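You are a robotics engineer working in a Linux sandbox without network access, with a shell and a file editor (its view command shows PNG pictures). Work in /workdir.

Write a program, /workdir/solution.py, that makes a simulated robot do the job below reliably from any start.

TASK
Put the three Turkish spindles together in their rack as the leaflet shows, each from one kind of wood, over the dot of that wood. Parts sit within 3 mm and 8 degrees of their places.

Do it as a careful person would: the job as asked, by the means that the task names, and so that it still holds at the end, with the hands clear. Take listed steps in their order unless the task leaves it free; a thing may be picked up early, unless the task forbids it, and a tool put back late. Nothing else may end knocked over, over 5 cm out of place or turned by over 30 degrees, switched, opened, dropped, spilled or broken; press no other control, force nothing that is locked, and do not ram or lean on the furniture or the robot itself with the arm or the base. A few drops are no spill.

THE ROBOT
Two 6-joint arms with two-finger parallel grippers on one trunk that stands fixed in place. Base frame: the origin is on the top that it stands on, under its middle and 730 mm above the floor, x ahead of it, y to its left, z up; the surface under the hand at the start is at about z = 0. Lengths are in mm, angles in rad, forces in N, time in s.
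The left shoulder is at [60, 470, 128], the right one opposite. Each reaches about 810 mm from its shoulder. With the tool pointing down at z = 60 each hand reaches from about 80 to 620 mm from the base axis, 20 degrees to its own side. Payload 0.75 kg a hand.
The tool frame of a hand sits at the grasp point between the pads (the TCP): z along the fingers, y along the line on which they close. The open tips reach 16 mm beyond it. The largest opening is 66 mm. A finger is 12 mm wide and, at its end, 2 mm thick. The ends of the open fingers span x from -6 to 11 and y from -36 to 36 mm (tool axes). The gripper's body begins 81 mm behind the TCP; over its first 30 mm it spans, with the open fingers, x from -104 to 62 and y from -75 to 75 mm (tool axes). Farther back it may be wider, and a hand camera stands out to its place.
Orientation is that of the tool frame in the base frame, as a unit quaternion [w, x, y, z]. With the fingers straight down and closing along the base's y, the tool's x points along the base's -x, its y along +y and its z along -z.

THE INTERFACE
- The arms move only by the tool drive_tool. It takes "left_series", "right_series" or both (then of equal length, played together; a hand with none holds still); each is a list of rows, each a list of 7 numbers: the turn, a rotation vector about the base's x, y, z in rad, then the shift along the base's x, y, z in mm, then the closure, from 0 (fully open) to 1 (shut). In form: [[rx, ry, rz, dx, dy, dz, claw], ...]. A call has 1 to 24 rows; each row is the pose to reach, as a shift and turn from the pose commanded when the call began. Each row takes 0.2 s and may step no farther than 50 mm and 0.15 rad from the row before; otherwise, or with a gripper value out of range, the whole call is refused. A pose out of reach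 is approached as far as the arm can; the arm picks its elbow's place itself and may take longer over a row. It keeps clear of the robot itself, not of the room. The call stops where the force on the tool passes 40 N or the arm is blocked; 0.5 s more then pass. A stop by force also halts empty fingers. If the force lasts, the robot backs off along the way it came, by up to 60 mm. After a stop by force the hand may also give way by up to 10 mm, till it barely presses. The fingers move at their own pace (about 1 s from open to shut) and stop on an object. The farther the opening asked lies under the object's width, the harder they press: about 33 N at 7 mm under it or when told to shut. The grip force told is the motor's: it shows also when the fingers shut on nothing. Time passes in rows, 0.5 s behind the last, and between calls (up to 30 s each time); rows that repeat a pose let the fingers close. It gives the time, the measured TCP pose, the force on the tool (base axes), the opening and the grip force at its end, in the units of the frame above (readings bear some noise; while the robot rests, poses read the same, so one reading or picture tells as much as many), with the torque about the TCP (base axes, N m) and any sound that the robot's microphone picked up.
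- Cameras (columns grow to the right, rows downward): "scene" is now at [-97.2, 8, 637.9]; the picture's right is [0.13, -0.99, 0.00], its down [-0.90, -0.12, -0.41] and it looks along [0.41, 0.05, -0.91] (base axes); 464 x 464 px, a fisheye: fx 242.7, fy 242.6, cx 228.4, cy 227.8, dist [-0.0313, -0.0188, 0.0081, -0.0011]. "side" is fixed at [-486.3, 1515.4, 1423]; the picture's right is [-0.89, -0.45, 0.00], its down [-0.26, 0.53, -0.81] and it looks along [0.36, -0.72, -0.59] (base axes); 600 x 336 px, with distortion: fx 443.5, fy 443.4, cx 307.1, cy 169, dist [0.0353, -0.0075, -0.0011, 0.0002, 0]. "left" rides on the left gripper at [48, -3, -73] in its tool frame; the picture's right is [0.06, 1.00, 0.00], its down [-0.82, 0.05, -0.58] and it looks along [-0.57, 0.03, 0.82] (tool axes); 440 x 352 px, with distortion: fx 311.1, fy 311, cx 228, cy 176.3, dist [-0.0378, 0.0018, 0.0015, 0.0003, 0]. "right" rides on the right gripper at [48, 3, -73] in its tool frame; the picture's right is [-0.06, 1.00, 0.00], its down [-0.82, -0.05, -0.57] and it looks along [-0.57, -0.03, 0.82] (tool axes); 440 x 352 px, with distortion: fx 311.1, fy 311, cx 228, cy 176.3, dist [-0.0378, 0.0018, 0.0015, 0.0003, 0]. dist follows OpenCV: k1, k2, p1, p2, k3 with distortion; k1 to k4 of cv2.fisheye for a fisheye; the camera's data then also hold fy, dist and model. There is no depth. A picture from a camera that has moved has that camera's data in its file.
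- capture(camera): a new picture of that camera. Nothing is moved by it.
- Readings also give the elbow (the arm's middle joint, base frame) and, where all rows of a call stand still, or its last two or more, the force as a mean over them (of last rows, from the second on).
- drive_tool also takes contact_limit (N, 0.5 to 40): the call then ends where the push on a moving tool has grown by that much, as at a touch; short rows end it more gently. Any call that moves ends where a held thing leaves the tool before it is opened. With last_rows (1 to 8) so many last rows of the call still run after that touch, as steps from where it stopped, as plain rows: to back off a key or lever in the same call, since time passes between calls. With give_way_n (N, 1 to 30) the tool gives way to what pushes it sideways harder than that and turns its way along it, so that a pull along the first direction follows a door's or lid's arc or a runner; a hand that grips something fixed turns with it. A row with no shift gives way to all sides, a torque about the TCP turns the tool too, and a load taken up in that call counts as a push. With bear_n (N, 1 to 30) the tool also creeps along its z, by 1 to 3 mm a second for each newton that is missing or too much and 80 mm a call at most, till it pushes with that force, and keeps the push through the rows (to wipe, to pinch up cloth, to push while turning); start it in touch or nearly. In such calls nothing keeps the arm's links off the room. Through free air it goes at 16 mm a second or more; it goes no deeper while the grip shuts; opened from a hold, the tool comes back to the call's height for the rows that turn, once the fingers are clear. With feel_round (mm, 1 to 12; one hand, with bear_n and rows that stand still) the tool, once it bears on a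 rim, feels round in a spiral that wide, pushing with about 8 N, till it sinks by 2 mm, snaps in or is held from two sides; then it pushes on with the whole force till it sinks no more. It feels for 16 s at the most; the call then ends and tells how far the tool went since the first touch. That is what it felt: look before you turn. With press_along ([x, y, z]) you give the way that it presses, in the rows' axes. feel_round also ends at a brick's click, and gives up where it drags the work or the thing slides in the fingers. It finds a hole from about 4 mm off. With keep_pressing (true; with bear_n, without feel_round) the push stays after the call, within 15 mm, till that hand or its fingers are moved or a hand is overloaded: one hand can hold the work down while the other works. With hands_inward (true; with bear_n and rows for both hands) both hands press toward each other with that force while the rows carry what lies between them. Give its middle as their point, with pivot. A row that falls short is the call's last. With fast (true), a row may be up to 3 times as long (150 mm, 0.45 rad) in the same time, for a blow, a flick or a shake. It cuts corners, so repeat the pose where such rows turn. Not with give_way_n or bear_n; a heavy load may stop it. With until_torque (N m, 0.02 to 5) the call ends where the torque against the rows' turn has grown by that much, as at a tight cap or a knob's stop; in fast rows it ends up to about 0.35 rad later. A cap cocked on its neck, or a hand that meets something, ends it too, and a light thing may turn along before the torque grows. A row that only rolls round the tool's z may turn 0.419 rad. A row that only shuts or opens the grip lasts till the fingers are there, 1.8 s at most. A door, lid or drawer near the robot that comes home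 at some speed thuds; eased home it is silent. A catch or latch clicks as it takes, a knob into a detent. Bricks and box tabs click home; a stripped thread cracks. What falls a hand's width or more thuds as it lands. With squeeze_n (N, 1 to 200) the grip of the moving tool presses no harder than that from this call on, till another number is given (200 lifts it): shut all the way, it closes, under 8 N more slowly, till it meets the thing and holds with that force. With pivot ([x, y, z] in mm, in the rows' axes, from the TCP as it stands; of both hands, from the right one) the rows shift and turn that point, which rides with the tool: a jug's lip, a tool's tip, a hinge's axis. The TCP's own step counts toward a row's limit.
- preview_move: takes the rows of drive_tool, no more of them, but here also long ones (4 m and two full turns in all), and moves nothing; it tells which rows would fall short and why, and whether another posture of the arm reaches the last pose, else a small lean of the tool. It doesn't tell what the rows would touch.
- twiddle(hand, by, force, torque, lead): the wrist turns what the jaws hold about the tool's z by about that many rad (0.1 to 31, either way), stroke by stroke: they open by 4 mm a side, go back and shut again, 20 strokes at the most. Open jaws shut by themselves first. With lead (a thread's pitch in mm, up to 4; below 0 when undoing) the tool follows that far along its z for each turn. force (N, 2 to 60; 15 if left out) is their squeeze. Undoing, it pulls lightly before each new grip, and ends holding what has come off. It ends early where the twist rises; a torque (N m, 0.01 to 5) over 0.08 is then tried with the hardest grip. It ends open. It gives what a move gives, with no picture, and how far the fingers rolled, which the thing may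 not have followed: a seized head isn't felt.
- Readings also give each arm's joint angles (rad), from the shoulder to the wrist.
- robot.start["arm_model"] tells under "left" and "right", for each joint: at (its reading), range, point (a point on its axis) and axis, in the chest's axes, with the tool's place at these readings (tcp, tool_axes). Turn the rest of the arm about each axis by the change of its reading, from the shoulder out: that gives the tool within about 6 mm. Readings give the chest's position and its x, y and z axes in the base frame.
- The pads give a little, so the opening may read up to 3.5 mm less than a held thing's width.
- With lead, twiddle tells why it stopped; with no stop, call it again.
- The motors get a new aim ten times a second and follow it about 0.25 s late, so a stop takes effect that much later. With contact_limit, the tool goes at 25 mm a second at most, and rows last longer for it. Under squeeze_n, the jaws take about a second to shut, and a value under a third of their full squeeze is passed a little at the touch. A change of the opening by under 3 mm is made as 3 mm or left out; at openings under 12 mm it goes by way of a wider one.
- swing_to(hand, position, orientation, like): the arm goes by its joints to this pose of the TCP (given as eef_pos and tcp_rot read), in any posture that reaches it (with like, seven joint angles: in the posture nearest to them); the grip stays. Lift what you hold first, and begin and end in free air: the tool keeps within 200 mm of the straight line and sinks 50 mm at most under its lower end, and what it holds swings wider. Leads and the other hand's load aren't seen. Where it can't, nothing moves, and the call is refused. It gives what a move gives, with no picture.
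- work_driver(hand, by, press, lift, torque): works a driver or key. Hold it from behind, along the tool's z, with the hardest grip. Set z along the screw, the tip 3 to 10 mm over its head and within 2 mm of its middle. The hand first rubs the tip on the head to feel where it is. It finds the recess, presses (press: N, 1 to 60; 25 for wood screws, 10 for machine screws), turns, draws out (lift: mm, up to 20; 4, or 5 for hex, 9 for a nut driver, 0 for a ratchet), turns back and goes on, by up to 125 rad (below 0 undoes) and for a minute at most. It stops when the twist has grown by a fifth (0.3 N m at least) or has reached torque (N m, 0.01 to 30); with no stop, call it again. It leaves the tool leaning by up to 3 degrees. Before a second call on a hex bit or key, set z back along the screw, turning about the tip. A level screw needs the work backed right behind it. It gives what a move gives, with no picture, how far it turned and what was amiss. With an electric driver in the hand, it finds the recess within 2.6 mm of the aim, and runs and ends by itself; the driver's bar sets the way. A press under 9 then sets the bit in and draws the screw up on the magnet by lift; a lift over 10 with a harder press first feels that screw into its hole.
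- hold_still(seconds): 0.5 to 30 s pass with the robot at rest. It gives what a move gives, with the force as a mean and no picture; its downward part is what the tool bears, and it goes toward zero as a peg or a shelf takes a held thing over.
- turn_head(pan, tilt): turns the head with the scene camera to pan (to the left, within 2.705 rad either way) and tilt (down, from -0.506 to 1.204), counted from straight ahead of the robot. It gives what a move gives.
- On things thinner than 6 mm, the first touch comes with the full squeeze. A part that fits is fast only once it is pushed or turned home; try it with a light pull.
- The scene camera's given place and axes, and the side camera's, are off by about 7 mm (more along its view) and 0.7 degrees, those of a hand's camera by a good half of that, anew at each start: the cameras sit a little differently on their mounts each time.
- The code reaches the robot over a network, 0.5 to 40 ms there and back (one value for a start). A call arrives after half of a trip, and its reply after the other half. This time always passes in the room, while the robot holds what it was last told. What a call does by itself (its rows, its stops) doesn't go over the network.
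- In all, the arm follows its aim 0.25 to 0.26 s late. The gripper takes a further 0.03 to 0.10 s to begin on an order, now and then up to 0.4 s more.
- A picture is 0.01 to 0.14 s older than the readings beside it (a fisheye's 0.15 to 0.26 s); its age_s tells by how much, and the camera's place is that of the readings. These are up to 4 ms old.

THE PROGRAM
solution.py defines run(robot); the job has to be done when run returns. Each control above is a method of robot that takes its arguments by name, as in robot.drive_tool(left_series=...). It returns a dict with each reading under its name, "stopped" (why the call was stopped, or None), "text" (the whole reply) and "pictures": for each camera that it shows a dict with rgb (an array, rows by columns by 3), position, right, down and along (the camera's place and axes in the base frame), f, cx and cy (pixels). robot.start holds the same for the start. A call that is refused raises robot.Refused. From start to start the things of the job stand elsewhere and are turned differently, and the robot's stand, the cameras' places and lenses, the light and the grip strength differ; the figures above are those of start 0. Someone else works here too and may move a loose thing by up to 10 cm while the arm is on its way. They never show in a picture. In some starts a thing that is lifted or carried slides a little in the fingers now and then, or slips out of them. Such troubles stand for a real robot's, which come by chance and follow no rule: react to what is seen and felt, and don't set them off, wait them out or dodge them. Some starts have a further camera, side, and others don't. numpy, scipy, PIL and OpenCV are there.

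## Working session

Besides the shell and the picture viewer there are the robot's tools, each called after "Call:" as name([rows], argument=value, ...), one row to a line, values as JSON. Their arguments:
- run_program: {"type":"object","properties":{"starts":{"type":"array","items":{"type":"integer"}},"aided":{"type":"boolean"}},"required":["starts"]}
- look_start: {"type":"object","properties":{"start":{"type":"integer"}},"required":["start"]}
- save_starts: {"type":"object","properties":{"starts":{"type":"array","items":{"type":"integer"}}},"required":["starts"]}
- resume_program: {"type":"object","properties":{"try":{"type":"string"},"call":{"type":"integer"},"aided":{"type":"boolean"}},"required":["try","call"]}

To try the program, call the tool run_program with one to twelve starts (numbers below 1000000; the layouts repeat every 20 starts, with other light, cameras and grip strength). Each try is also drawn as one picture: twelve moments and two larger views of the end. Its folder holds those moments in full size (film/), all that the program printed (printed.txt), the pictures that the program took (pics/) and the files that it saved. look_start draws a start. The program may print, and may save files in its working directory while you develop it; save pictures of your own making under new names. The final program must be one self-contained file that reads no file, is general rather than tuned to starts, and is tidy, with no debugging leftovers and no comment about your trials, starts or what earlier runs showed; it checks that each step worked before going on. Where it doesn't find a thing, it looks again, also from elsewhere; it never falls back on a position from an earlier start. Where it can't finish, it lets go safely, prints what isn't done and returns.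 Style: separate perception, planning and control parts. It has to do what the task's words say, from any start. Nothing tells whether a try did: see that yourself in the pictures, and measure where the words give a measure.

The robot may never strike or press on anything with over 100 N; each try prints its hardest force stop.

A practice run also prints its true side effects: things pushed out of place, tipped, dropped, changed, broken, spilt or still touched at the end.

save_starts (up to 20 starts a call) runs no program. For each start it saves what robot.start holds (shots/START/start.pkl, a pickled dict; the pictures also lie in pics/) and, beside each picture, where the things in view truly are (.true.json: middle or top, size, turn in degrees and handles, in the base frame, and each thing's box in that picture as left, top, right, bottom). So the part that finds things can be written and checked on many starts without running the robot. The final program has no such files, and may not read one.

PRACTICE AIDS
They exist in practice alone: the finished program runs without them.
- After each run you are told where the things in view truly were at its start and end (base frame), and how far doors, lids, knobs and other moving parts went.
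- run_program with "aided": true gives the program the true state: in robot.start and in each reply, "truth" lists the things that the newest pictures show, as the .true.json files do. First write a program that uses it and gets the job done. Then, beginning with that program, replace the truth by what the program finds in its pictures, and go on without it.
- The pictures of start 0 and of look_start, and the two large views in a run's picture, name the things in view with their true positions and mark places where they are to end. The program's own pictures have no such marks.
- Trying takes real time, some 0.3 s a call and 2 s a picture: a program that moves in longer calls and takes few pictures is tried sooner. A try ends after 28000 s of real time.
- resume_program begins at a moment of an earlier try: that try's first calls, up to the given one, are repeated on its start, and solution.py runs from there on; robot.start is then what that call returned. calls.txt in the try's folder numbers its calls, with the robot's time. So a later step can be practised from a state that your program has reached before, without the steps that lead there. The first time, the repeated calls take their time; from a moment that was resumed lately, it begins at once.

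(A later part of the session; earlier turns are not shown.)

```bash
cd /workdir/w; cat src/a_geometry.py src/b_shapes.py
```

```text
"""Assembles three Turkish spindles in their rack.

Lengths are in mm and angles in rad. A pose is a 4 x 4 matrix; a twist is a
rotation vector followed by a shift. The file has these parts: geometry, models,
perception, planning, control and the job itself.
"""
import itertools
import math
from collections import Counter
from dataclasses import dataclass, replace
from functools import cached_property

import cv2
import numpy as np
from scipy.spatial.transform import Rotation


class Trouble(Exception):
    """A step did not go as planned; the job looks again and retries."""


# =============================================================================
# Geometry
# =============================================================================

def frame(rotation=None, position=None):
    pose = np.eye(4)
    if rotation is not None:
        pose[:3, :3] = rotation
    if position is not None:
        pose[:3, 3] = position
    return pose


def shift(x=0.0, y=0.0, z=0.0):
    return frame(position=(x, y, z))


def rot_x(angle):
    c, s = math.cos(angle), math.sin(angle)
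    return frame([[1, 0, 0], [0, c, -s], [0, s, c]])


def rot_y(angle):
    c, s = math.cos(angle), math.sin(angle)
    return frame([[c, 0, s], [0, 1, 0], [-s, 0, c]])


def rot_z(angle):
    c, s = math.cos(angle), math.sin(angle)
    return frame([[c, -s, 0], [s, c, 0], [0, 0, 1]])


def inverse(pose):
    return frame(pose[:3, :3].T, -pose[:3, :3].T @ pose[:3, 3])


def apply(pose, points):
    return np.asarray(points, float) @ pose[:3, :3].T + pose[:3, 3]


def twist(vector):
    return frame(cv2.Rodrigues(np.array(vector[:3], float))[0], vector[3:])


def untwist(pose):
    return np.r_[Rotation.from_matrix(pose[:3, :3]).as_rotvec(), pose[:3, 3]]


def adjoint(pose):
    """Carries twists from the pose's own frame into its parent's."""
    x, y, z = pose[:3, 3]
    out = np.zeros((6, 6))
    out[:3, :3] = out[3:, 3:] = pose[:3, :3]
    out[3:, :3] = np.array([[0, -z, y], [z, 0, -x], [-y, x, 0]]) @ pose[:3, :3]
    return out


def unit(vectors):
    return vectors / np.linalg.norm(vectors, axis=-1, keepdims=True)


def gap(a, b):
    """The distance and the angle between two poses."""
    difference = untwist(inverse(a) @ b)
    return np.linalg.norm(difference[3:]), np.linalg.norm(difference[:3])


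def blend(a, b, share):
    return a @ twist(untwist(inverse(a) @ b) * share)


def heading(pose):
    return math.atan2(pose[1, 0], pose[0, 0])


def level(pose):
    """The pose with its tilt taken out."""
    return shift(*pose[:3, 3]) @ rot_z(heading(pose))


# =============================================================================
# Models: the arm
# =============================================================================

MIRROR = {'left': -1, 'right': 1}
UPPER_ARM, ELBOW_BEND, FOREARM, HAND = 305.94, 0.1974, 300.0, 199.7
JOINT_LOW = np.array([-3.054, -1.815, 0.035, -3.054, -1.832, -3.054])
JOINT_HIGH = np.array([3.054, 1.221, 3.106, 3.054, 2.199, 3.054])
FULL_OPENING = 66.0
TOOL_DOWN = rot_y(math.pi)
FINGERTIP = np.array([3.5, 0.0, 16.0])


def shoulder(side):
    return np.array([60.0, -470.0 * MIRROR[side], 128.0])


def link_poses(side, q):
    """The frames behind each of the six joints; the last one is the tool's."""
    sign = MIRROR[side]
    waist = shift(*shoulder(side)) @ rot_z(sign * q[0])
    upper = waist @ rot_y(q[1] + ELBOW_BEND)
    elbow = upper @ shift(z=UPPER_ARM) @ rot_y(q[2] - ELBOW_BEND)
    wrist = elbow @ shift(z=FOREARM) @ rot_z(sign * q[3])
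    hand = wrist @ rot_y(q[4])
    return waist, upper, elbow, wrist, hand, hand @ rot_z(sign * q[5]) @ shift(z=HAND)


def tool_pose(side, q):
    return link_poses(side, q)[-1]


def tool_jacobian(side, q):
    """The tool's twist, in its own frame, for a turn of each joint."""
    links = link_poses(side, q)
    back, sign = inverse(links[-1]), MIRROR[side]
    axes = ((2, sign), (1, 1), (1, 1), (2, sign), (1, 1), (2, sign))
    return np.array([adjoint(back @ link)[:, axis] * way
                     for link, (axis, way) in zip(links, axes)]).T


def joint_solutions(side, pose):
    """The elbow-up postures for a tool pose: none, or one for each wrist flip."""
    sign = MIRROR[side]
    wrist = pose[:3, 3] - pose[:3, 2] * HAND - shoulder(side)
    span = np.linalg.norm(wrist)
    if not 60 < span < UPPER_ARM + FOREARM - 0.5:
        return []
    waist = math.atan2(wrist[1], wrist[0])
    bend = math.acos((span ** 2 - UPPER_ARM ** 2 - FOREARM ** 2) / (2 * UPPER_ARM * FOREARM))
    lean = (math.atan2(math.hypot(wrist[0], wrist[1]), wrist[2])
            - math.acos((UPPER_ARM ** 2 + span ** 2 - FOREARM ** 2) / (2 * UPPER_ARM * span)))
    m = (rot_z(waist) @ rot_y(lean + bend)).T @ pose
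    return [np.array([sign * waist, lean - ELBOW_BEND, bend + ELBOW_BEND,
                      sign * math.atan2(flip * m[1, 2], flip * m[0, 2]),
                      flip * math.acos(min(1.0, max(-1.0, m[2, 2]))),
                      sign * math.atan2(flip * m[2, 1], -flip * m[2, 0])]) for flip in (1, -1)]


def camera_mount(side):
    """The drawing's place of a hand camera in its tool frame."""
    sign = MIRROR[side]
    along = unit(np.array([-0.574, -0.034 * sign, 0.818]))
    right = np.array([-0.059 * sign, 0.998, 0.0])
    right = unit(right - along * (right @ along))
    return frame(np.c_[right, np.cross(along, right), along], (47.5, 2.5 * sign, -72.5))


# =============================================================================
# Models: the things
# =============================================================================

class Shape:
    """Convex solids, with samples of the edges that a picture shows of them.

    An edge sample holds a point, the edge's direction, the normals of the two
    faces beside it and the length of edge that it stands for.
    """

    def __init__(self):
        self.solids = []
        self.corners = np.zeros((0, 3))
        self.samples = np.zeros((0, 13))
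        self.profile = np.zeros((0, 4))
        self.core = np.zeros((0, 3))
        self.radius = 0.0

    def line(self, start, end, normal_a, normal_b, step):
        start, end = np.array(start, float), np.array(end, float)
        length = np.linalg.norm(end - start)
        count = max(1, round(length / step))
        points = start + (np.arange(count)[:, None] + 0.5) / count * (end - start)
        rest = np.r_[(end - start) / length, normal_a, normal_b, length / count]
        self.samples = np.vstack([self.samples, np.c_[points, np.tile(rest, (count, 1))]])

    def outline(self, corners, normal, step):
        for i, corner in enumerate(corners):
            self.line(corner, corners[i - 1], normal, normal, step)

    def ring(self, centre, radius, facing, count=16):
        angles = np.arange(count) * 2 * np.pi / count
        out = np.c_[np.cos(angles), np.sin(angles), np.zeros(count)]
        rest = np.tile([0, 0, facing, 0, 0, facing, 4 * np.pi * radius / count], (count, 1))
        self.samples = np.vstack(
            [self.samples, np.c_[np.array(centre) + radius * out, np.cross([0, 0, 1], out), rest]])

    def loft(self, sections, step=None):
        """Adds the convex solid through these polygons and, with a step, its creases."""
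        sections = np.array(sections, float)
        following = np.roll(sections, -1, 1)
        centre = sections.mean((0, 1))

        def outward(normals, points):
            return unit(normals) * np.sign(((points - centre) * normals).sum(-1, keepdims=True))

        sides = outward(np.cross(following[1:] - sections[:-1], sections[1:] - following[:-1]),
                        sections[:-1])
        caps = outward(np.cross(sections, following).sum(1)[[0, -1]], sections[[0, -1], 0])
        normals = np.vstack([sides.reshape(-1, 3), caps])
        points = np.vstack([sections[:-1].reshape(-1, 3), sections[[0, -1], 0]])
        self.solids.append((normals, (normals * points).sum(1)))
        self.corners = np.vstack([self.corners, sections.reshape(-1, 3)])
        self.radius = max(self.radius, np.linalg.norm(sections, axis=2).max())
        if step is None:
            return
        rows, count = sections.shape[:2]
        bands = [np.tile(caps[0], (count, 1)), *sides, np.tile(caps[1], (count, 1))]
        for i, j in itertools.product(range(rows), range(count)):
            if bands[i][j] @ bands[i + 1][j] < 0.9:
                self.line(sections[i, j], following[i, j], bands[i][j], bands[i + 1][j], step)
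            if i < rows - 1 and sides[i, j] @ sides[i, j - 1] < 0.95:
                self.line(sections[i, j], sections[i + 1, j], sides[i, j], sides[i, j - 1], step)

    def box(self, x, y, z, step=None):
        self.loft([[(x[0], y[0], h), (x[1], y[0], h), (x[1], y[1], h), (x[0], y[1], h)]
                   for h in z], step)

    def lathe(self, points):
        """Adds a convex solid turned about z, from its (z, radius) points."""
        angles = np.arange(12) * np.pi / 6
        self.loft([np.c_[r * np.cos(angles), r * np.sin(angles), np.full(12, z)]
                   for z, r in points])
        for (z0, r0), (z1, r1) in zip(points, points[1:]):
            count = round((z1 - z0) / 2)
            shares = (np.arange(count) + 0.5) / count
            rest = np.tile([(r1 - r0) / (z1 - z0), (z1 - z0) / count], (count, 1))
            self.profile = np.vstack(
                [self.profile, np.c_[z0 + shares * (z1 - z0), r0 + shares * (r1 - r0), rest]])

    def edges(self, eye):
        """The edge samples that face an eye, with the outline of turned solids."""
        rays = unit(eye - self.samples[:, :3])
        facing = np.maximum((rays * self.samples[:, 6:9]).sum(1),
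                            (rays * self.samples[:, 9:12]).sum(1))
        found = [self.samples[facing > 0.04]]
        if len(self.profile):
            z, radius, slope, length = self.profile.T
            cosine = (radius + slope * (eye[2] - z)) / max(math.hypot(eye[0], eye[1]), 1e-6)
            for sign in (1, -1):
                angle = math.atan2(eye[1], eye[0]) + sign * np.arccos(cosine.clip(-1, 1))
                out = np.c_[np.cos(angle), np.sin(angle), np.zeros(len(z))]
                along = unit(np.c_[out[:, :2] * slope[:, None], np.ones(len(z))])
                rows = np.c_[out[:, :2] * radius[:, None], z, along, out, out, length]
                found.append(rows[abs(cosine) < 0.95])
        return np.vstack(found)

    @cached_property
    def planes(self):
        """The normals and offsets of all faces, in one row for each solid."""
        most = max(len(offsets) for _, offsets in self.solids)
        return (np.array([np.resize(normals, (most, 3)) for normals, _ in self.solids]),
                np.array([np.resize(offsets, most) for _, offsets in self.solids]))

    def hides(self, eye, points):
        """Which points the solids hide from an eye."""
        normals, offsets = self.planes
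        rate = normals @ (points - eye).T
        room = (offsets - 0.25 - normals @ eye)[..., None]
        crossing = room / np.where(abs(rate) < 1e-9, 1e-9, rate)
        entering = rate <= -1e-9
        return (np.where(entering, crossing, 0).max(1).clip(0, None)
                < np.where(entering, 1, crossing).min(1).clip(None, 1)).any(0)

    def distance(self, points):
        """A lower bound of each point's distance from the solids."""
        normals, offsets = self.planes
        return (normals @ points.T - offsets[..., None]).max(1).min(0)


BOARD_TOP = 9.0
PLATE_TOP = 106.0
CRADLES = (112.0, 0.0, -112.0)
DOT_X, DOT_Z = -34.0, 24.3
THICK_HALF = (48.0, 11.0, 10.0)
THIN_HALF = (48.0, 8.0, 4.0)
SHAFT_TIP, SHAFT_SHOULDER, KNOB_MIDDLE, KNOB_RADIUS = -63.0, 27.0, 40.0, 7.5


def rack_shape():
    """The rack about the middle of its foot, long in y, with the dots toward -x."""
    shape = Shape()
    shape.box((-50, 50), (-180, 180), (8, DOT_Z), 6)
    shape.box((-20, 20), (-180, 180), (90, PLATE_TOP), 4)
    for k in (1, -1):
        shape.box((-20, 20), (k * 162.3, k * 178), (DOT_Z, 90), 5)
    side_guide = ((11.4, 0), (17.4, 0), (17.4, 11), (11.4, 8.8))
    end_guide = ((48.55, 0), (53.5, 0), (53.5, 8), (48.55, 5.7))
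    for y in CRADLES:
        shape.ring((0, y, PLATE_TOP), 4, 1)
        shape.ring((DOT_X, y, DOT_Z), 11, 1, 24)
        for k in (1, -1):
            for j in (1, -1):
                shape.loft([[(k * a, y + j * b, PLATE_TOP + h) for a, h in side_guide]
                            for b in (24, 36)], 3)
            shape.loft([[(b, y + k * a, PLATE_TOP + h) for a, h in end_guide] for b in (-8, 8)], 3)
    return shape


def bar_core():
    return np.array([(k * x, 0, 0) for k in (1, -1) for x in range(20, 40, 3)], float)


def thick_shape():
    """The thick arm: long in x, its slot along y and its hole along z."""
    length, width, height = THICK_HALF
    shape = Shape()
    plan = [(length, 5.8), (37.6, width), (-37.6, width), (-length, 5.8)]
    plan += [(-x, -y) for x, y in plan]
    shape.loft([[(x, y, z) for x, y in plan] for z in (-height, height)], 2)
    for k in (1, -1):
        shape.ring((0, 0, k * height), 3.65, k)
        shape.outline([(a * 8.45, k * width, b * 4.35)
                       for a, b in ((1, 1), (1, -1), (-1, -1), (-1, 1))], (0, k, 0), 2)
    shape.core = bar_core()
    return shape


def thin_shape():
    """The thin arm: long in x, its hole along z."""
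    length, width, height = THIN_HALF
    shape = Shape()
    stations = ((-length, 4, 2.1), (-34, width, height), (34, width, height), (length, 4, 2.1))
    shape.loft([[(x, w, h), (x, -w, h), (x, -w, -h), (x, w, -h)] for x, w, h in stations], 2)
    for k in (1, -1):
        shape.ring((0, 0, k * height), 3.8, k)
    shape.core = bar_core()
    return shape


def shaft_shape():
    """The shaft: along z, with the knob on top."""
    shape = Shape()
    shape.lathe([(SHAFT_TIP, 1), (-53, 3.25), (SHAFT_SHOULDER, 3.25)])
    shape.lathe([(SHAFT_SHOULDER, 5.2), (32, KNOB_RADIUS), (48.2, KNOB_RADIUS), (57.6, 3.65)])
    shape.lathe([(57.6, 3.65), (63, 2.8)])
    shape.core = np.array([(0, 0, z) for z in range(-10, 54, 4)], float)
    return shape


def block_shape():
    """The block that a shaft stands in, about the middle of its foot."""
    shape = Shape()
    shape.box((-14, 14), (-14, 14), (0, 45), 3)
    return shape


def board_shape():
    shape = Shape()
    shape.box((-165, 165), (-440, 440), (0, BOARD_TOP))
    shape.outline([(a * 165, b * 440, BOARD_TOP)
                   for a, b in ((1, 1), (1, -1), (-1, -1), (-1, 1))], (0, 0, 1), 10)
    return shape


def stand_shape():
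    """The leaflet on its stand, about the point on the table under its lower edge."""
    shape = Shape()
    sheet = [(0, 210, 82), (0, -210, 82), (130, -210, 346), (130, 210, 346)]
    shape.outline(sheet, unit(np.array([-264.0, 0, 130])), 10)
    shape.loft([[(x, y, z) for x, z in ((0, 81), (130, 345), (195, 81))] for y in (-210, 210)])
    shape.box((-12, 205), (-225, 225), (66, 80), 12)
    for k in (1, -1):
        shape.box((-7, 200), (k * 204, k * 222), (0, 66), 12)
    return shape


def trunk_shape():
    """The head's mast, and the feet of both arms with the room that the robot keeps round them."""
    shape = Shape()
    shape.box((-48, 48), (-48, 48), (0, 15))
    shape.box((-100, 28), (-28, 28), (0, 650))
    for k in (1, -1):
        shape.box((-45, 160), (k * 372, k * 568), (0, 22))
        shape.box((5, 115), (k * 415, k * 525), (0, 165))
        shape.box((-20, 140), (k * 390, k * 550), (90, 190))
    return shape


def finger_shape(opening):
    """The edges of both fingers that their hand's camera sees."""
    shape = Shape()
    for k in (1, -1):
        front, outer, back, heel, base = (
            (x, k * (y + opening / 2), z) for x, y, z in
            ((8.4, 0, 16), (8.4, 2.1, 16), (-1.45, -0.05, 16),
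             (-24.15, 6.25, -45), (20.3, 28.7, -45)))
        for start, end in ((front, back), (back, heel), (outer, base)):
            shape.line(start, end, (0.5, 0, -0.8), (1, 0, 0), 1.5)
    return shape


def finger_silhouettes(opening):
    """For each finger, a polygon that covers it in its hand's pictures."""
    corners = np.array([(-31.6, 8.3, -65), (-1.45, 0, 16), (8.4, 0, 16), (8.4, 2.1, 16),
                        (17.3, 22, -29.5), (17.3, 90, -29.5), (-31.6, 140, -65)])
    polygon = np.vstack([np.linspace(a, b, 10) for a, b in zip(corners, np.roll(corners, -1, 0))])
    return [(polygon + (0, opening / 2, 0)) * (1, k, 1) for k in (1, -1)]


SHAPES = {'rack': rack_shape(), 'board': board_shape(), 'stand': stand_shape(),
          'trunk': trunk_shape(), 'block': block_shape(), 'thick arm': thick_shape(),
          'thin arm': thin_shape(), 'shaft': shaft_shape()}
```

```bash
cd /workdir/w; cat src/c_vision.py
```

```text
# =============================================================================
# Perception: fitting a shape to the edges in one picture
# =============================================================================

EDGE_DIRECTIONS = 12
CELL = 60


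class Picture:
    """One picture with its lens, its edge maps and a mask of what not to trust."""

    def __init__(self, data, camera):
        self.camera = camera
        self.rgb = data['rgb']
        self.height, self.width = self.rgb.shape[:2]
        self.focal = np.array([data['f'], data.get('fy', data['f'])])
        self.centre = np.array([data['cx'], data['cy']])
        self.distortion = np.array(data['dist'], float)
        self.fisheye = data.get('model') == 'fisheye'
        opponent = np.float32([[0.35, 0.9, 0.3], [0.45, -0.9, 0.3], [0.2, 0, -0.6]])
        self.colours = cv2.GaussianBlur(self.rgb.astype(np.float32) @ opponent, (0, 0), 0.7)
        self.brightness = cv2.GaussianBlur(self.colours[..., 0], (0, 0), 3) + 25
        self.mask = np.zeros((self.height, self.width), np.uint8)
        self._distances = None

    def project(self, points):
        """The pixels of points given in the camera's frame."""
        xy = points[..., :2] / np.maximum(points[..., 2:], 1e-3)
        r2, k = (xy * xy).sum(-1, keepdims=True), self.distortion
        if self.fisheye:
            radius = np.sqrt(r2) + 1e-9
            angle = np.arctan(radius)
            a2 = angle * angle
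            xy = xy * angle * (1 + a2 * (k[0] + a2 * (k[1] + a2 * (k[2] + a2 * k[3])))) / radius
        else:
            r2, tangential = np.minimum(r2, 2), k[[3, 2]]
            xy = (xy * (1 + r2 * (k[0] + r2 * (k[1] + r2 * k[4])))
                  + 2 * xy * (xy @ tangential)[..., None] + r2 * tangential)
        return xy * self.focal + self.centre

    def shows(self, points):
        """Which points of the camera's frame fall on the unmasked picture."""
        pixels = self.project(points)
        inside = ((points[:, 2] > 15) & (pixels > 3).all(1)
                  & (pixels < (self.width - 4, self.height - 4)).all(1))
        column, row = np.where(inside[:, None], pixels, 0).round().astype(int).T
        return inside & (self.mask[row, column] == 0)

    def mask_out(self, polygons):
        self.mask[:] = 0
        for polygon in polygons:
            cv2.fillPoly(self.mask, [np.int32(self.project(polygon).round())], 1)
        self.mask = cv2.dilate(self.mask, cv2.getStructuringElement(cv2.MORPH_ELLIPSE, (7, 7)))
        self._distances = None

    def tones_at(self, points):
        """The redness, yellowness and brightness, as logarithms, at points of the camera's frame."""
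        column, row = self.project(points).round().astype(int).T
        red, green, blue = np.log(self.rgb[row, column] + 4.0).T
        return np.c_[red - green, green - blue, (red + green) / 2]

    def edges_near(self, pixels, normals, reach):
        """The offsets and strengths of the edges along each pixel's normal."""
        def probe(image, offsets, aside=0.0, mode=cv2.INTER_LINEAR):
            tangents = np.c_[-normals[:, 1], normals[:, 0]]
            places = (pixels + aside * tangents)[:, None] + offsets[..., None] * normals[:, None]
            return cv2.remap(image, places.astype(np.float32), None, mode,
                             borderMode=cv2.BORDER_REPLICATE)

        steps = np.arange(-reach - 1.5, reach + 1.6, 0.5)
        profile = sum(probe(self.colours, steps, aside) for aside in (-1.3, 0, 1.3)) / 3
        slope = np.linalg.norm(profile[:, 4:] - profile[:, :-4], axis=2) / 2
        slope = slope / probe(self.brightness, np.zeros(1))
        before, here, after = slope[:, :-2], slope[:, 1:-1], slope[:, 2:]
        peak = (here > before) & (here >= after) & (here > 0.012)
        curvature = np.minimum(before - 2 * here + after, -1e-6)
        offsets = steps[3:-3] + 0.25 * (before - after) / curvature * peak
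        peak &= probe(self.mask, offsets, mode=cv2.INTER_NEAREST) == 0
        return offsets, np.where(peak, here ** 2 / (here ** 2 + 0.035 ** 2), 0)

    def edge_distances(self):
        """For each edge direction, every pixel's distance from such an edge."""
        if self._distances is None:
            smooth = cv2.GaussianBlur(self.colours, (0, 0), 0.8)
            gx, gy = (cv2.Sobel(smooth, cv2.CV_32F, i, 1 - i) / 8 for i in (1, 0))
            xx, yy, xy = (gx * gx).sum(2), (gy * gy).sum(2), (gx * gy).sum(2)
            angle = 0.5 * np.arctan2(2 * xy, xx - yy)
            strength = 1000 * np.sqrt(xx + yy) / self.brightness
            edges = cv2.Canny(np.int16(strength * np.cos(angle)),
                              np.int16(strength * np.sin(angle)), 18, 35, L2gradient=True)
            edges = (edges > 0) & (self.mask == 0)
            aligned = (edges & (abs(np.cos(angle - k * np.pi / EDGE_DIRECTIONS)) > 0.965)
                       for k in range(EDGE_DIRECTIONS))
            self._distances = np.stack(
                [cv2.distanceTransform(np.uint8(~a), cv2.DIST_L2, 3) for a in aligned])
        return self._distances


def in_sight(picture, points, occluders):
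    """Which points the picture shows; occluders are (shape, pose in the camera) pairs."""
    seen = picture.shows(points)
    rays = unit(points)
    for shape, pose in occluders:
        near = seen & (pose[:3, 3] @ pose[:3, 3] - (rays @ pose[:3, 3]) ** 2 < shape.radius ** 2)
        if near.any():
            back = inverse(pose)
            seen[near] = ~shape.hides(back[:3, 3], apply(back, points[near]))
    return seen


class Outline:
    """The edge samples that a picture should show of a shape at a pose in the camera."""

    def __init__(self, picture, shape, pose, occluders):
        self.picture = picture
        edges = shape.edges(inverse(pose)[:3, 3])
        edges = edges[in_sight(picture, apply(pose, edges[:, :3]), [*occluders, (shape, pose)])]
        points = apply(pose, edges[:, :3])
        self.pixels = picture.project(points)
        flow = np.stack([(picture.project(points + 0.1 * pose[:3, k]) - self.pixels) * 10
                         for k in range(3)], 2)
        tangents = np.einsum('nij,nj->ni', flow, edges[:, 3:6])
        scale = np.linalg.norm(tangents, axis=1) + 1e-9
        self.normals = np.c_[-tangents[:, 1], tangents[:, 0]] / scale[:, None]
        self.weights = np.minimum(scale * edges[:, 12] / 5, 1)
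        self.jacobian = np.concatenate([np.cross(edges[:, None, :3], flow), flow], 2)

    def agreement(self, twists, blur, count):
        """For each small twist of the shape, the share of its edges that meet picture edges."""
        total = np.cumsum(self.weights)
        some = np.searchsorted(total, (np.arange(count) + 0.5) / count * total[-1])
        angles = np.arctan2(self.normals[some, 1], self.normals[some, 0])
        directions = np.round(angles / np.pi * EDGE_DIRECTIONS).astype(int) % EDGE_DIRECTIONS
        moves = (twists @ self.jacobian[some].reshape(-1, 6).T).reshape(len(twists), -1, 2)
        column, row = np.moveaxis((self.pixels[some] + moves + 0.5).astype(int), 2, 0)
        picture = self.picture
        c, r = column.clip(0, picture.width - 1), row.clip(0, picture.height - 1)
        match = np.exp(-0.5 * (picture.edge_distances()[directions, r, c] / blur) ** 2)
        match[(c != column) | (r != row) | (picture.mask[r, c] > 0)] = 0.2
        return match.mean(1)


@dataclass
class Fit:
    """A shape's best pose in a camera, reached from a guess by the twist spread @ step."""
    pose: np.ndarray
    spread: np.ndarray
    step: np.ndarray
    information: np.ndarray
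    score: float
    support: float
    amount: float

    @property
    def evidence(self):
        """The score, less the price of the freedom that it was reached with."""
        return self.score - 0.5 * np.linalg.slogdet(np.eye(6) + self.information)[1]


def refine(picture, shape, guess, spread, occluders, step, blurs):
    """Pulls the outline onto the nearest edges, with a unit normal prior on step."""
    for blur in blurs:
        outline = Outline(picture, shape, guess @ twist(spread @ step), occluders)
        if len(outline.pixels) < 4:
            return None
        offsets, strengths = picture.edges_near(outline.pixels, outline.normals,
                                                math.ceil(2.5 * blur + 1))
        slopes = np.einsum('ni,nij->nj', outline.normals, outline.jacobian) @ spread
        change = np.zeros(6)
        for _ in range(4):
            pull = strengths * np.exp(-0.5 * ((offsets - (slopes @ change)[:, None]) / blur) ** 2)
            total = pull.sum(1)
            weights = outline.weights * total / (total + 0.15)
            targets = (pull * offsets).sum(1) / (total + 1e-9)
            information = slopes.T @ (slopes * weights[:, None]) / blur ** 2
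            change = np.linalg.solve(np.eye(6) + information,
                                     slopes.T @ (weights * targets) / blur ** 2 - step)
        step = step + change
    amount = outline.weights.sum()
    score = outline.weights @ (np.log1p(total / 0.15) - 0.6) - 0.5 * step @ step
    return Fit(guess @ twist(spread @ step), spread, step, information, score,
               weights.sum() / amount, amount)


def match(picture, shape, guess, spread, occluders, trials=3000):
    """The best fit among the poses guess @ twist(spread @ step), or None if out of sight."""
    outline = Outline(picture, shape, guess, occluders)
    if len(outline.pixels) < 4:
        return None
    flow = (outline.jacobian @ spread).reshape(-1, 6)
    variances, axes = np.linalg.eigh(flow.T @ flow / len(outline.pixels))
    pixels_per_step = np.sqrt(np.maximum(variances, 1e-9))
    starts = [np.zeros(6)]
    if pixels_per_step.max() > 1.5:
        random = np.random.default_rng(0)
        steps = random.normal(size=(trials, 6)) * 1.1
        for blur, keep in ((5, 50), (3.5, 25), (2.5, 10), (2, 3)):
            scores = (outline.weights.sum() * outline.agreement(steps @ spread.T, blur, 120)
                      - 0.5 * (steps ** 2).sum(1))
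            places, best = steps @ axes * pixels_per_step, []
            for _ in range(keep):
                best.append(scores.argmax())
                scores[np.linalg.norm(places - places[best[-1]], axis=1) < 1.2 * blur] = -np.inf
            best = steps[best]
            around = np.repeat(best, trials // 3 // keep, 0)
            scatter = random.normal(size=around.shape) * np.minimum(0.7 * blur / pixels_per_step, 0.5)
            steps = np.vstack([best, around + scatter @ axes.T])
        starts += list(best)
    fits = [refine(picture, shape, guess, spread, occluders, start, (2.5, 1.7, 1.2))
            for start in starts]
    best = max(filter(None, fits), key=lambda fit: fit.score, default=None)
    return best and refine(picture, shape, guess, spread, occluders, best.step, (1.2, 0.9, 0.7, 0.7))


def sweep(picture, shape, guesses, occluders, keep):
    """Slides the shape level about each guess, a pose in the world; returns the best poses."""
    along = np.linspace(-CELL / 2, CELL / 2, 17)
    slides = np.array([(x, y, 0) for x in along for y in along])
    to_camera, found = inverse(picture.camera.pose()), []
    for guess in guesses:
        outline = Outline(picture, shape, to_camera @ guess, occluders)
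        amount = outline.weights.sum()
        if amount < 12:
            continue
        twists = np.c_[np.zeros_like(slides), slides @ guess[:3, :3]]
        scores = outline.agreement(twists, 2.5, 48) * amount / (amount + 12)
        found.append((scores.max(), shift(*slides[scores.argmax()]) @ guess))
    best = []
    for _, pose in sorted(found, key=lambda item: -item[0]):
        if len(best) < keep and all(gap(pose, other)[0] > 20 for other in best):
            best.append(pose)
    return best
```

```bash
cd /workdir/w; cat src/d_scene.py
```

```text
# =============================================================================
# Perception: one Kalman filter over the arms' errors and the things' poses
# =============================================================================

class Belief:
    """The joint covariance of all nodes, six rows for each."""

    def __init__(self):
        self.nodes = []
        self.covariance = np.zeros((0, 0))

    def add(self, node, covariance):
        start = len(self.covariance)
        self.covariance = np.pad(self.covariance, (0, 6))
        self.covariance[start:, start:] = covariance
        self.nodes.append(node)
        return slice(start, start + 6)

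    def fade(self, node, keep, covariance):
        """Keeps a share of what is known of a node's error and adds new doubt."""
        self.covariance[node.rows] *= keep
        self.covariance[:, node.rows] *= keep
        self.covariance[node.rows, node.rows] += covariance

    def adopt(self, node, parent):
        """Lets a node ride with another parent from now on, where it is."""
        local = inverse(parent.pose()) @ node.pose()
        mapping = np.eye(len(self.covariance))
        mapping[node.rows] = node.jacobian(parent)
        self.covariance = mapping @ self.covariance @ mapping.T
        node.parent, node.local = parent, local

    def update(self, node, camera, fit):
        """Takes in a fit of the node in the camera, discounted for errors that edges share."""
        trust = 1 / (1 + fit.amount * fit.support / 16)
        guess, jacobian = node.pose(camera), node.jacobian(camera)
        white = np.linalg.solve(fit.spread, jacobian)
        cross = self.covariance @ white.T
        gain = cross @ np.linalg.inv(np.eye(6) + trust * fit.information @ white @ cross)
        change = gain @ (trust * (fit.information + np.eye(6)) @ fit.step)
        self._nudge(change)
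        miss = untwist(inverse(node.pose(camera)) @ guess @ twist(jacobian @ change))
        self._nudge(cross @ np.linalg.solve(white @ cross + 1e-4 * np.eye(6),
                                            np.linalg.solve(fit.spread, miss)))
        self.covariance -= gain @ (trust * fit.information) @ cross.T
        self.covariance = (self.covariance + self.covariance.T) / 2

    def _nudge(self, change):
        for node in self.nodes:
            node.nudge(change[node.rows])


def doubt(turns, shifts, about=np.eye(4)):
    """The covariance of a twist with these deviations along the axes of a frame."""
    carried = adjoint(about) * np.r_[np.broadcast_to(turns, 3), np.broadcast_to(shifts, 3)]
    return carried @ carried.T


class Node:
    """A frame whose pose in its parent is being estimated."""

    def __init__(self, belief, parent, local, covariance):
        self.belief, self.parent, self.local = belief, parent, local
        self.rows = belief.add(self, covariance)

    def pose(self, relative_to=None):
        pose = self.local if self.parent is None else self.parent.pose() @ self.local
        return pose if relative_to is None else inverse(relative_to.pose()) @ pose

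    def jacobian(self, relative_to=None):
        """This frame's own twist for a change of the filter's state."""
        if self.parent is None:
            jacobian = np.zeros((6, len(self.belief.covariance)))
        else:
            jacobian = adjoint(inverse(self.local)) @ self.parent.jacobian()
        jacobian[:, self.rows] += self.local_jacobian()
        if relative_to is not None:
            jacobian -= adjoint(relative_to.pose(self)) @ relative_to.jacobian()
        return jacobian

    def local_jacobian(self):
        return np.eye(6)

    def nudge(self, change):
        self.local = self.local @ twist(change)


class Joints(Node):
    """An arm's chain of joints, whose readings are off by unknown angles."""

    def __init__(self, belief, base, side):
        self.side, self.readings, self.offsets = side, np.zeros(6), np.zeros(6)
        super().__init__(belief, base, np.eye(4),
                         np.diag([0.02, 0.015, 0.015, 0.045, 0.04, 0.04]) ** 2)

    def local_jacobian(self):
        return tool_jacobian(self.side, self.readings + self.offsets)

    def nudge(self, change):
        self.offsets = self.offsets + change
        self.local = tool_pose(self.side, self.readings + self.offsets)


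class Hand:
    """Where an arm's tool and camera truly are."""

    def __init__(self, belief, side):
        self.belief, self.side = belief, side
        self.base = Node(belief, None, np.eye(4), doubt(0.005, (7, 4, 3), shift(*shoulder(side))))
        self.joints = Joints(belief, self.base, side)
        self.palm = Node(belief, self.joints, np.eye(4), doubt(0.003, (0.7, 0.7, 2.0)))
        self.tool = Node(belief, self.palm, np.eye(4), np.zeros((6, 6)))
        self.camera = Node(belief, self.tool, camera_mount(side), doubt(0.005, (2.5, 2.5, 4.5)))
        self.opening = FULL_OPENING

    def moved_to(self, readings):
        """The tool's flex, which no joint offset explains, holds only for postures nearby."""
        keep = math.exp(-np.linalg.norm(readings - self.joints.readings) / 1.0)
        self.belief.fade(self.tool, keep, (1 - keep ** 2) * doubt(0.003, 0.6) + doubt(0.0004, 0.06))
        self.tool.local = twist(untwist(self.tool.local) * keep)
        self.joints.readings = readings
        self.joints.nudge(np.zeros(6))

    def postures(self, pose):
        """The joint readings at which the tool has this true pose."""
        nominal = inverse(self.base.local) @ pose @ inverse(self.palm.local @ self.tool.local)
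        return [q - self.joints.offsets for q in joint_solutions(self.side, nominal)]

    def posture_near(self, pose, near):
        return min(self.postures(pose), key=lambda q: abs(q - near).sum(), default=None)

    def links(self, readings):
        """The true frames of the links at these readings, the tool's last."""
        links = [self.base.local @ link
                 for link in link_poses(self.side, readings + self.joints.offsets)]
        return [*links[:-1], links[-1] @ self.palm.local @ self.tool.local]


class Body(Node):
    """A thing of the job. While it is not located, it is left out of all reckoning."""

    def __init__(self, belief, kind):
        super().__init__(belief, None, np.eye(4), np.zeros((6, 6)))
        self.kind, self.shape = kind, SHAPES[kind]
        self.located = False

    def __str__(self):
        return self.kind

    def suits(self, votes):
        """Whether something with these wood votes can be this thing."""
        return True

    def put(self, parent, local, covariance):
        self.parent, self.local, self.located = parent, local, True
        self.belief.fade(self, 0.0, covariance)

    def turn(self, turned):
        """Takes another frame of the thing for its own."""
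        back, covariance = adjoint(inverse(turned)), self.belief.covariance
        covariance[self.rows] = back @ covariance[self.rows]
        covariance[:, self.rows] = covariance[:, self.rows] @ back.T
        self.local = self.local @ turned

    def level_doubt(self, slide, spin, rise=0.0, tilt=0.0):
        """A doubt along the world's axes, about the thing's own middle."""
        return doubt((tilt, tilt, spin), (slide, slide, rise), frame(self.pose()[:3, :3].T))


class Part(Body):
    """A part of a spindle; it counts as inspected while a close look at it still holds."""

    def __init__(self, belief, kind, wood):
        super().__init__(belief, kind)
        self.wood = wood
        self.inspected = False

    def __str__(self):
        return f'{self.wood} {self.kind}'

    def suits(self, votes):
        return votes[WOODS.index(self.wood)] >= max(votes.max() - 1, 0)

    def rest_doubts(self):
        """The ways in which a part at rest may lie otherwise than thought: slid, tipped or both."""
        return (self.level_doubt(1.5, 0.03), self.level_doubt(1.5, 0.03, 3, 0.07),
                self.level_doubt(8, 0.15), self.level_doubt(8, 0.15, 4, 0.15))

    def grip_doubt(self, slide, pivot):
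        """The doubt of a part that may have slid and pivoted between the pads."""
        askew = 0.008 + 0.1 * pivot
        return doubt((askew, pivot, askew), (slide, 0.2, slide), inverse(self.local) @ shift(*FINGERTIP))


# =============================================================================
# Perception: the scene
# =============================================================================

WOODS = ('walnut', 'padauk', 'maple')
PART_KINDS = ('thick arm', 'thin arm', 'shaft')
WOOD_TONES = np.array([(0.17, 0.31, 4.4), (0.62, 0.31, 4.6), (-0.04, 0.23, 5.15)])
WOOD_SCATTER = np.array([(0.06, 0.2, 0.45), (0.12, 0.2, 0.45), (0.05, 0.2, 0.4)])
RESTING = {'thick arm': (shift(z=THICK_HALF[2]), shift(z=THICK_HALF[1]) @ rot_x(math.pi / 2)),
           'thin arm': (shift(z=THIN_HALF[2] + 3), shift(z=THIN_HALF[1]) @ rot_x(math.pi / 2)),
           'shaft': tuple(shift(z=5.5) @ rot_y(way * (math.pi / 2 - 0.06)) for way in (1, -1))}
SEAT_PLAY = {'thick arm': doubt((0.003, 0.003, 0.006), (0.35, 0.25, 0.15)),
             'thin arm': doubt((0.01, 0.012, 0.015), (1.2, 0.4, 0.25)),
             'shaft': doubt((0.012, 0.012, 0), (0.3, 0.3, 0.7))}
THREADED_DOUBTS = {'thin arm': [doubt((0.01, 0.02, 0.03), (far, 0.4, 0.3)) for far in (2, 8)],
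                   'shaft': [doubt((0.012, 0.012, 0), (0.3, 0.3, far)) for far in (3, 12)]}


def wood_votes(tones):
    """The log likelihood of each wood for a row of tones, above 0 where it fits them.

    Glare pales red and yellow together, so only the red beyond the yellow's share counts.
    Print, which flickers along the row, is no wood.
    """
    if len(tones) < 3:
        return np.zeros(len(WOODS))
    if len(tones) > 7 and np.percentile(abs(np.diff(tones[:, 2])), 70) > 0.23:
        return np.full(len(WOODS), -5.0)
    red, yellow, brightness = np.median(tones, axis=0)
    misses = ((red - 0.6 * yellow, yellow, brightness) - WOOD_TONES) / WOOD_SCATTER
    return 5 - 0.5 * np.minimum((misses ** 2).sum(1), 25)


@dataclass
class Sighting:
    """A fit of one kind of thing, from a guess of its pose in the world."""
    kind: str
    guess: np.ndarray
    covariance: np.ndarray
    fit: Fit


class Scene:
    """All that is known of the hands and the things, and the ways to learn more from a picture."""

    def __init__(self):
        self.belief = Belief()
        self.world = Node(self.belief, None, np.eye(4), np.zeros((6, 6)))
        self.hands = {side: Hand(self.belief, side) for side in MIRROR}
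        self.rack, self.board, self.stand = (Body(self.belief, kind)
                                             for kind in ('rack', 'board', 'stand'))
        self.parts = [Part(self.belief, kind, wood) for wood in WOODS for kind in PART_KINDS]
        self.blocks = [Body(self.belief, 'block') for _ in WOODS]
        self.scout = Body(self.belief, 'block')
        self.dot_votes = np.zeros((len(CRADLES), len(WOODS)))
        self.decoys = []

    def bodies(self):
        every = (self.rack, self.board, self.stand, *self.parts, *self.blocks)
        return [body for body in every if body.located]

    def spindle(self, wood):
        """The parts of one wood, in the order in which they are put together."""
        return [part for part in self.parts if part.wood == wood]

    def cradle(self, wood):
        """The y, in the rack's frame, of the cradle over the dot of a wood."""
        order = max(itertools.permutations(range(len(WOODS))),
                    key=lambda order: sum(votes[k] for votes, k in zip(self.dot_votes, order)))
        return CRADLES[order.index(WOODS.index(wood))]

    def racked(self, wood):
        """The parts of one wood that have been put into the rack."""
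        return [part for part in self.spindle(wood) if part.located and part.parent is self.rack]

    def seat(self, part):
        """A part's place in the rack's frame."""
        middle = shift(0, self.cradle(part.wood), PLATE_TOP + THICK_HALF[2])
        return {'thick arm': middle @ rot_z(math.pi / 2), 'thin arm': middle,
                'shaft': middle @ shift(z=THICK_HALF[2] - SHAFT_SHOULDER)}[part.kind]

    def assume_seated(self, part):
        part.put(self.rack, self.seat(part), SEAT_PLAY[part.kind])

    def floor_at(self, position):
        """The height of the board or the table under a position."""
        x, y, _ = apply(inverse(self.board.pose()), position)
        return BOARD_TOP if abs(x) < 165 and abs(y) < 440 else 0.0

    def sunk(self, part):
        """How deep the estimate has a part in the floor under it."""
        return max(self.floor_at(corner) - corner[2]
                   for corner in apply(part.pose(), part.shape.corners))

    def lose(self, part):
        """Gives up a part's place; what is seen there from now on has to look more like it."""
        part.located = False
        self.decoys.append(part.pose()[:3, 3])

    def occluders(self, picture, but=None):
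        return [(body.shape, body.pose(picture.camera)) for body in self.bodies()
                if body not in (but, self.board)]

    def expected(self, picture, body):
        """How much of a body's edges a picture should show."""
        return Outline(picture, body.shape, body.pose(picture.camera),
                       self.occluders(picture, body)).weights.sum()

    # ----- colours -----

    def votes_at(self, picture, points, but=None):
        """The wood votes for those points, given in the camera's frame, that are in sight."""
        seen = in_sight(picture, points, self.occluders(picture, but))
        return wood_votes(picture.tones_at(points[seen]))

    def stands_out(self, picture, sighting):
        """Whether a sighting is of one even wood, which ends where the part would."""
        axis, half, height = (2, -SHAFT_TIP, 0) if sighting.kind == 'shaft' else (0, 48, 4)
        along = np.arange(-half - 22, half + 23, 2)
        pose = sighting.fit.pose
        up = picture.camera.pose()[2, :3] * (THICK_HALF[2] if sighting.kind == 'thick arm' else height)
        points = pose[:3, 3] + up + along[:, None] * pose[:3, axis]
        if not picture.shows(points[[0, -1]]).all():
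            return False
        seen = in_sight(picture, points, self.occluders(picture))
        along, tones = along[seen], picture.tones_at(points[seen])
        own = tones[(abs(along) > 12) & (abs(along) < half - 8)]
        if len(own) < 12 or wood_votes(own).max() < 0:
            return False
        scale = (0.1, 0.1, 0.25)
        roughness = np.percentile(np.linalg.norm(np.diff(own, axis=0) / scale, axis=1), 75)
        apart = np.linalg.norm((tones - np.median(own, axis=0)) / scale, axis=1)
        beyond = [apart[way * along > half + 10] for way in (1, -1)]
        return roughness < 0.9 and all(np.median(end) > 0.7 for end in beyond if len(end) > 1)

    def read_dots(self, picture):
        ring = np.array([(DOT_X + 5 * math.cos(a), 5 * math.sin(a), DOT_Z + 0.5) for a in range(6)])
        for votes, y in zip(self.dot_votes, CRADLES):
            votes += self.votes_at(picture, apply(self.rack.pose(picture.camera), ring + (0, y, 0)))

    # ----- following what is known -----

    def fit(self, picture, node, shape, extra=0.0, turned=np.eye(4)):
        """Fits a shape near where the filter expects it, with extra doubt and a trial turn."""
        jacobian = node.jacobian(picture.camera)
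        back = adjoint(inverse(turned))
        expected = back @ (jacobian @ self.belief.covariance @ jacobian.T + extra) @ back.T
        spread = np.linalg.cholesky(1.5 * expected + doubt(0.002, 0.15))
        return match(picture, shape, node.pose(picture.camera) @ turned, spread,
                     self.occluders(picture, node))

    def observe(self, picture, body, *doubts, turns=(), least=0.55, credit=0.98):
        """Updates a body from a picture, if it shows there.

        The doubts and turns are ways in which it may have moved; their evidence counts by the credit.
        """
        options = [(0.0, np.eye(4), 1.0)]
        options += [(extra, turned, credit) for extra in doubts for turned in (np.eye(4), *turns)]
        results = []
        for extra, turned, share in options:
            fit = self.fit(picture, body, body.shape, extra, turned)
            if (fit and fit.amount >= 14 and fit.support >= least
                    and body.suits(self.votes_at(picture, apply(fit.pose, body.shape.core), body))):
                results.append((share * fit.evidence, fit, extra, turned))
        if not results:
            return None
        _, fit, extra, turned = max(results, key=lambda result: result[0])
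        self.belief.fade(body, 1.0, extra)
        body.turn(turned)
        self.belief.update(body, picture.camera, fit)
        if body is self.rack:
            self.read_dots(picture)
        return fit

    def calibrate(self, picture, hand):
        """Learns the camera's place in the hand from the fingers that it shows."""
        fit = self.fit(picture, hand.tool, finger_shape(hand.opening))
        if fit is None or fit.support < 0.72:
            return False
        self.belief.update(hand.tool, hand.camera, fit)
        return True

    def take_in_hand(self, hand, part, across):
        """The pads have squared the part up and centred it."""
        local = part.pose(hand.tool)
        normal = local[:3, :3] @ across
        squaring = twist([*np.cross(normal, (0, np.sign(normal[1]), 0)), 0, 0, 0])
        local = shift(*FINGERTIP) @ squaring @ shift(*-FINGERTIP) @ local
        local[1, 3] = 0
        part.put(hand.tool, local, 0.0)
        self.belief.fade(part, 1.0, part.grip_doubt(1.2, 0.03))

    # ----- searching for what is not -----

    def grounded(self, picture, shape, pose):
        """A guess moved along its line of sight if it is at the wrong one of board and table."""
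        corners = apply(pose, shape.corners)
        rise = np.mean([self.floor_at(corner) for corner in corners]) - corners[:, 2].min()
        ray = pose[:3, 3] - picture.camera.pose()[:3, 3]
        return shift(*ray * rise / ray[2]) @ pose if abs(rise) > 3.5 else pose

    def search(self, picture, kind, guesses, rise, tilt):
        """The places near the guesses where the picture shows a shape, the best first."""
        shape, found = SHAPES[kind], []
        for pose in sweep(picture, shape, guesses, self.occluders(picture), 4):
            pose = self.grounded(picture, shape, pose) if kind in PART_KINDS else pose
            self.scout.put(self.world, pose, 0.0)
            covariance = self.scout.level_doubt(5, 0.07, rise, tilt)
            fit = self.fit(picture, self.scout, shape, covariance)
            if fit and fit.amount >= 35 and np.linalg.norm(fit.step) < 4.5:
                found.append(Sighting(kind, pose, covariance, fit))
        return sorted(found, key=lambda sighting: -sighting.fit.score)

    def locate(self, picture, body, sighting):
        body.put(self.world, sighting.guess, sighting.covariance)
        self.belief.update(body, picture.camera, sighting.fit)

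    def search_furniture(self, picture, body):
        """Looks for the rack, the board or the leaflet stand all over the table."""
        xs = range(420, 661, CELL) if body is self.stand else range(200, 441, CELL)
        height = BOARD_TOP if body is self.rack else 0.0
        guesses = [shift(x, y, height) @ rot_z(math.radians(yaw)) for x in xs
                   for y in range(-240, 241, CELL) for yaw in range(-24, 25, 4)]
        known, body.located = body.located, False
        sightings = self.search(picture, body.kind, guesses, 0.3, 0.003)
        body.located = known
        for sighting in sightings:
            if sighting.fit.support > 0.5:
                self.locate(picture, body, sighting)
                return True
        return False

    def places_in_view(self, picture):
        """Points on the table, one for each cell, that the picture shows from near by."""
        places = np.array([(x, y, self.floor_at((x, y, 0)))
                           for x in range(90, 580, CELL) for y in range(-540, 541, CELL)])
        seen = apply(inverse(picture.camera.pose()), places)
        inside = (abs(picture.project(seen) - picture.centre) < picture.centre + 20).all(1)
        return places[inside & (np.linalg.norm(seen, axis=1) < 440)]

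    def missing(self, kind):
        return [part for part in self.parts if part.kind == kind and not part.located]

    def identify(self, picture, kind, pose):
        """The missing part, if any, whose wood shows at a pose in the camera."""
        votes = self.votes_at(picture, apply(pose, SHAPES[kind].core))
        return next((part for part in self.missing(kind)
                     if votes.max() > 0 and part.wood == WOODS[votes.argmax()]), None)

    def search_parts(self, picture, thorough):
        """Locates the parts in a picture; if thorough, also faint ones and shafts that lie."""
        places, sightings = self.places_in_view(picture), []
        self.search_seats(picture)
        self.search_blocks(picture, places)
        for kind in filter(self.missing, PART_KINDS if thorough else PART_KINDS[:2]):
            guesses = [shift(*place) @ rot_z(math.radians(yaw)) @ resting for place in places
                       for resting in RESTING[kind] for yaw in range(0, 180, 10)]
            sightings += self.search(picture, kind, guesses, 3.0, 0.01)
        taken = [(body.shape, body.pose(picture.camera))
                 for body in (*self.parts, *self.blocks) if body.located]
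        for sighting in sorted(sightings, key=lambda sighting: -sighting.fit.score):
            shape, fit = SHAPES[sighting.kind], sighting.fit
            if fit.support < 0.63 or in_sight(picture, 2 * apply(fit.pose, shape.core), taken).mean() < 0.7:
                continue
            taken.append((shape, fit.pose))
            suspect = any(np.linalg.norm(sighting.guess[:3, 3] - decoy) < 40 for decoy in self.decoys)
            part = self.identify(picture, sighting.kind, fit.pose)
            if (part and fit.support > (0.73 if suspect else 0.63 if thorough else 0.68)
                    and self.stands_out(picture, sighting)):
                self.locate(picture, part, sighting)
                part.inspected = False

    def search_seats(self, picture):
        """A part that was lost near its seat may be in it."""
        for part in self.parts:
            last = part.parent, part.local
            if (not part.located and part.parent is not None
                    and gap(part.pose(self.rack), self.seat(part))[0] < 100):
                self.assume_seated(part)
                part.inspected = False
                if not self.observe(picture, part, *part.rest_doubts(), least=0.72, credit=0.8):
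                    (part.parent, part.local), part.located = last, False

    def search_blocks(self, picture, places):
        """Locates the blocks in a picture and the shafts that stand in them."""
        guesses = [shift(*place) @ rot_z(heading(self.board.pose())) for place in places
                   if not all(block.located for block in self.blocks)]
        for sighting in self.search(picture, 'block', guesses, 0.3, 0.003):
            block = next((block for block in self.blocks if not block.located), None)
            if block and sighting.fit.support > 0.7 and all(
                    gap(sighting.fit.pose, other.pose(picture.camera))[0] > 25
                    for other in self.blocks if other.located):
                self.locate(picture, block, sighting)
        standing = shift(z=-SHAFT_TIP)
        play = doubt((0.025, 0.025, 0), (1, 1, 0.5), inverse(standing))
        for block in self.blocks:
            taken = any(part.located and part.parent is block for part in self.parts)
            if block.located and not taken and self.missing('shaft'):
                self.scout.put(block, standing, play)
                fit = self.fit(picture, self.scout, SHAPES['shaft'])
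                shaft = fit and self.identify(picture, 'shaft', fit.pose)
                if shaft:
                    shaft.put(block, standing, play)
                    shaft.inspected = False
                    shaft.located = self.observe(picture, shaft, least=0.62) is not None
```

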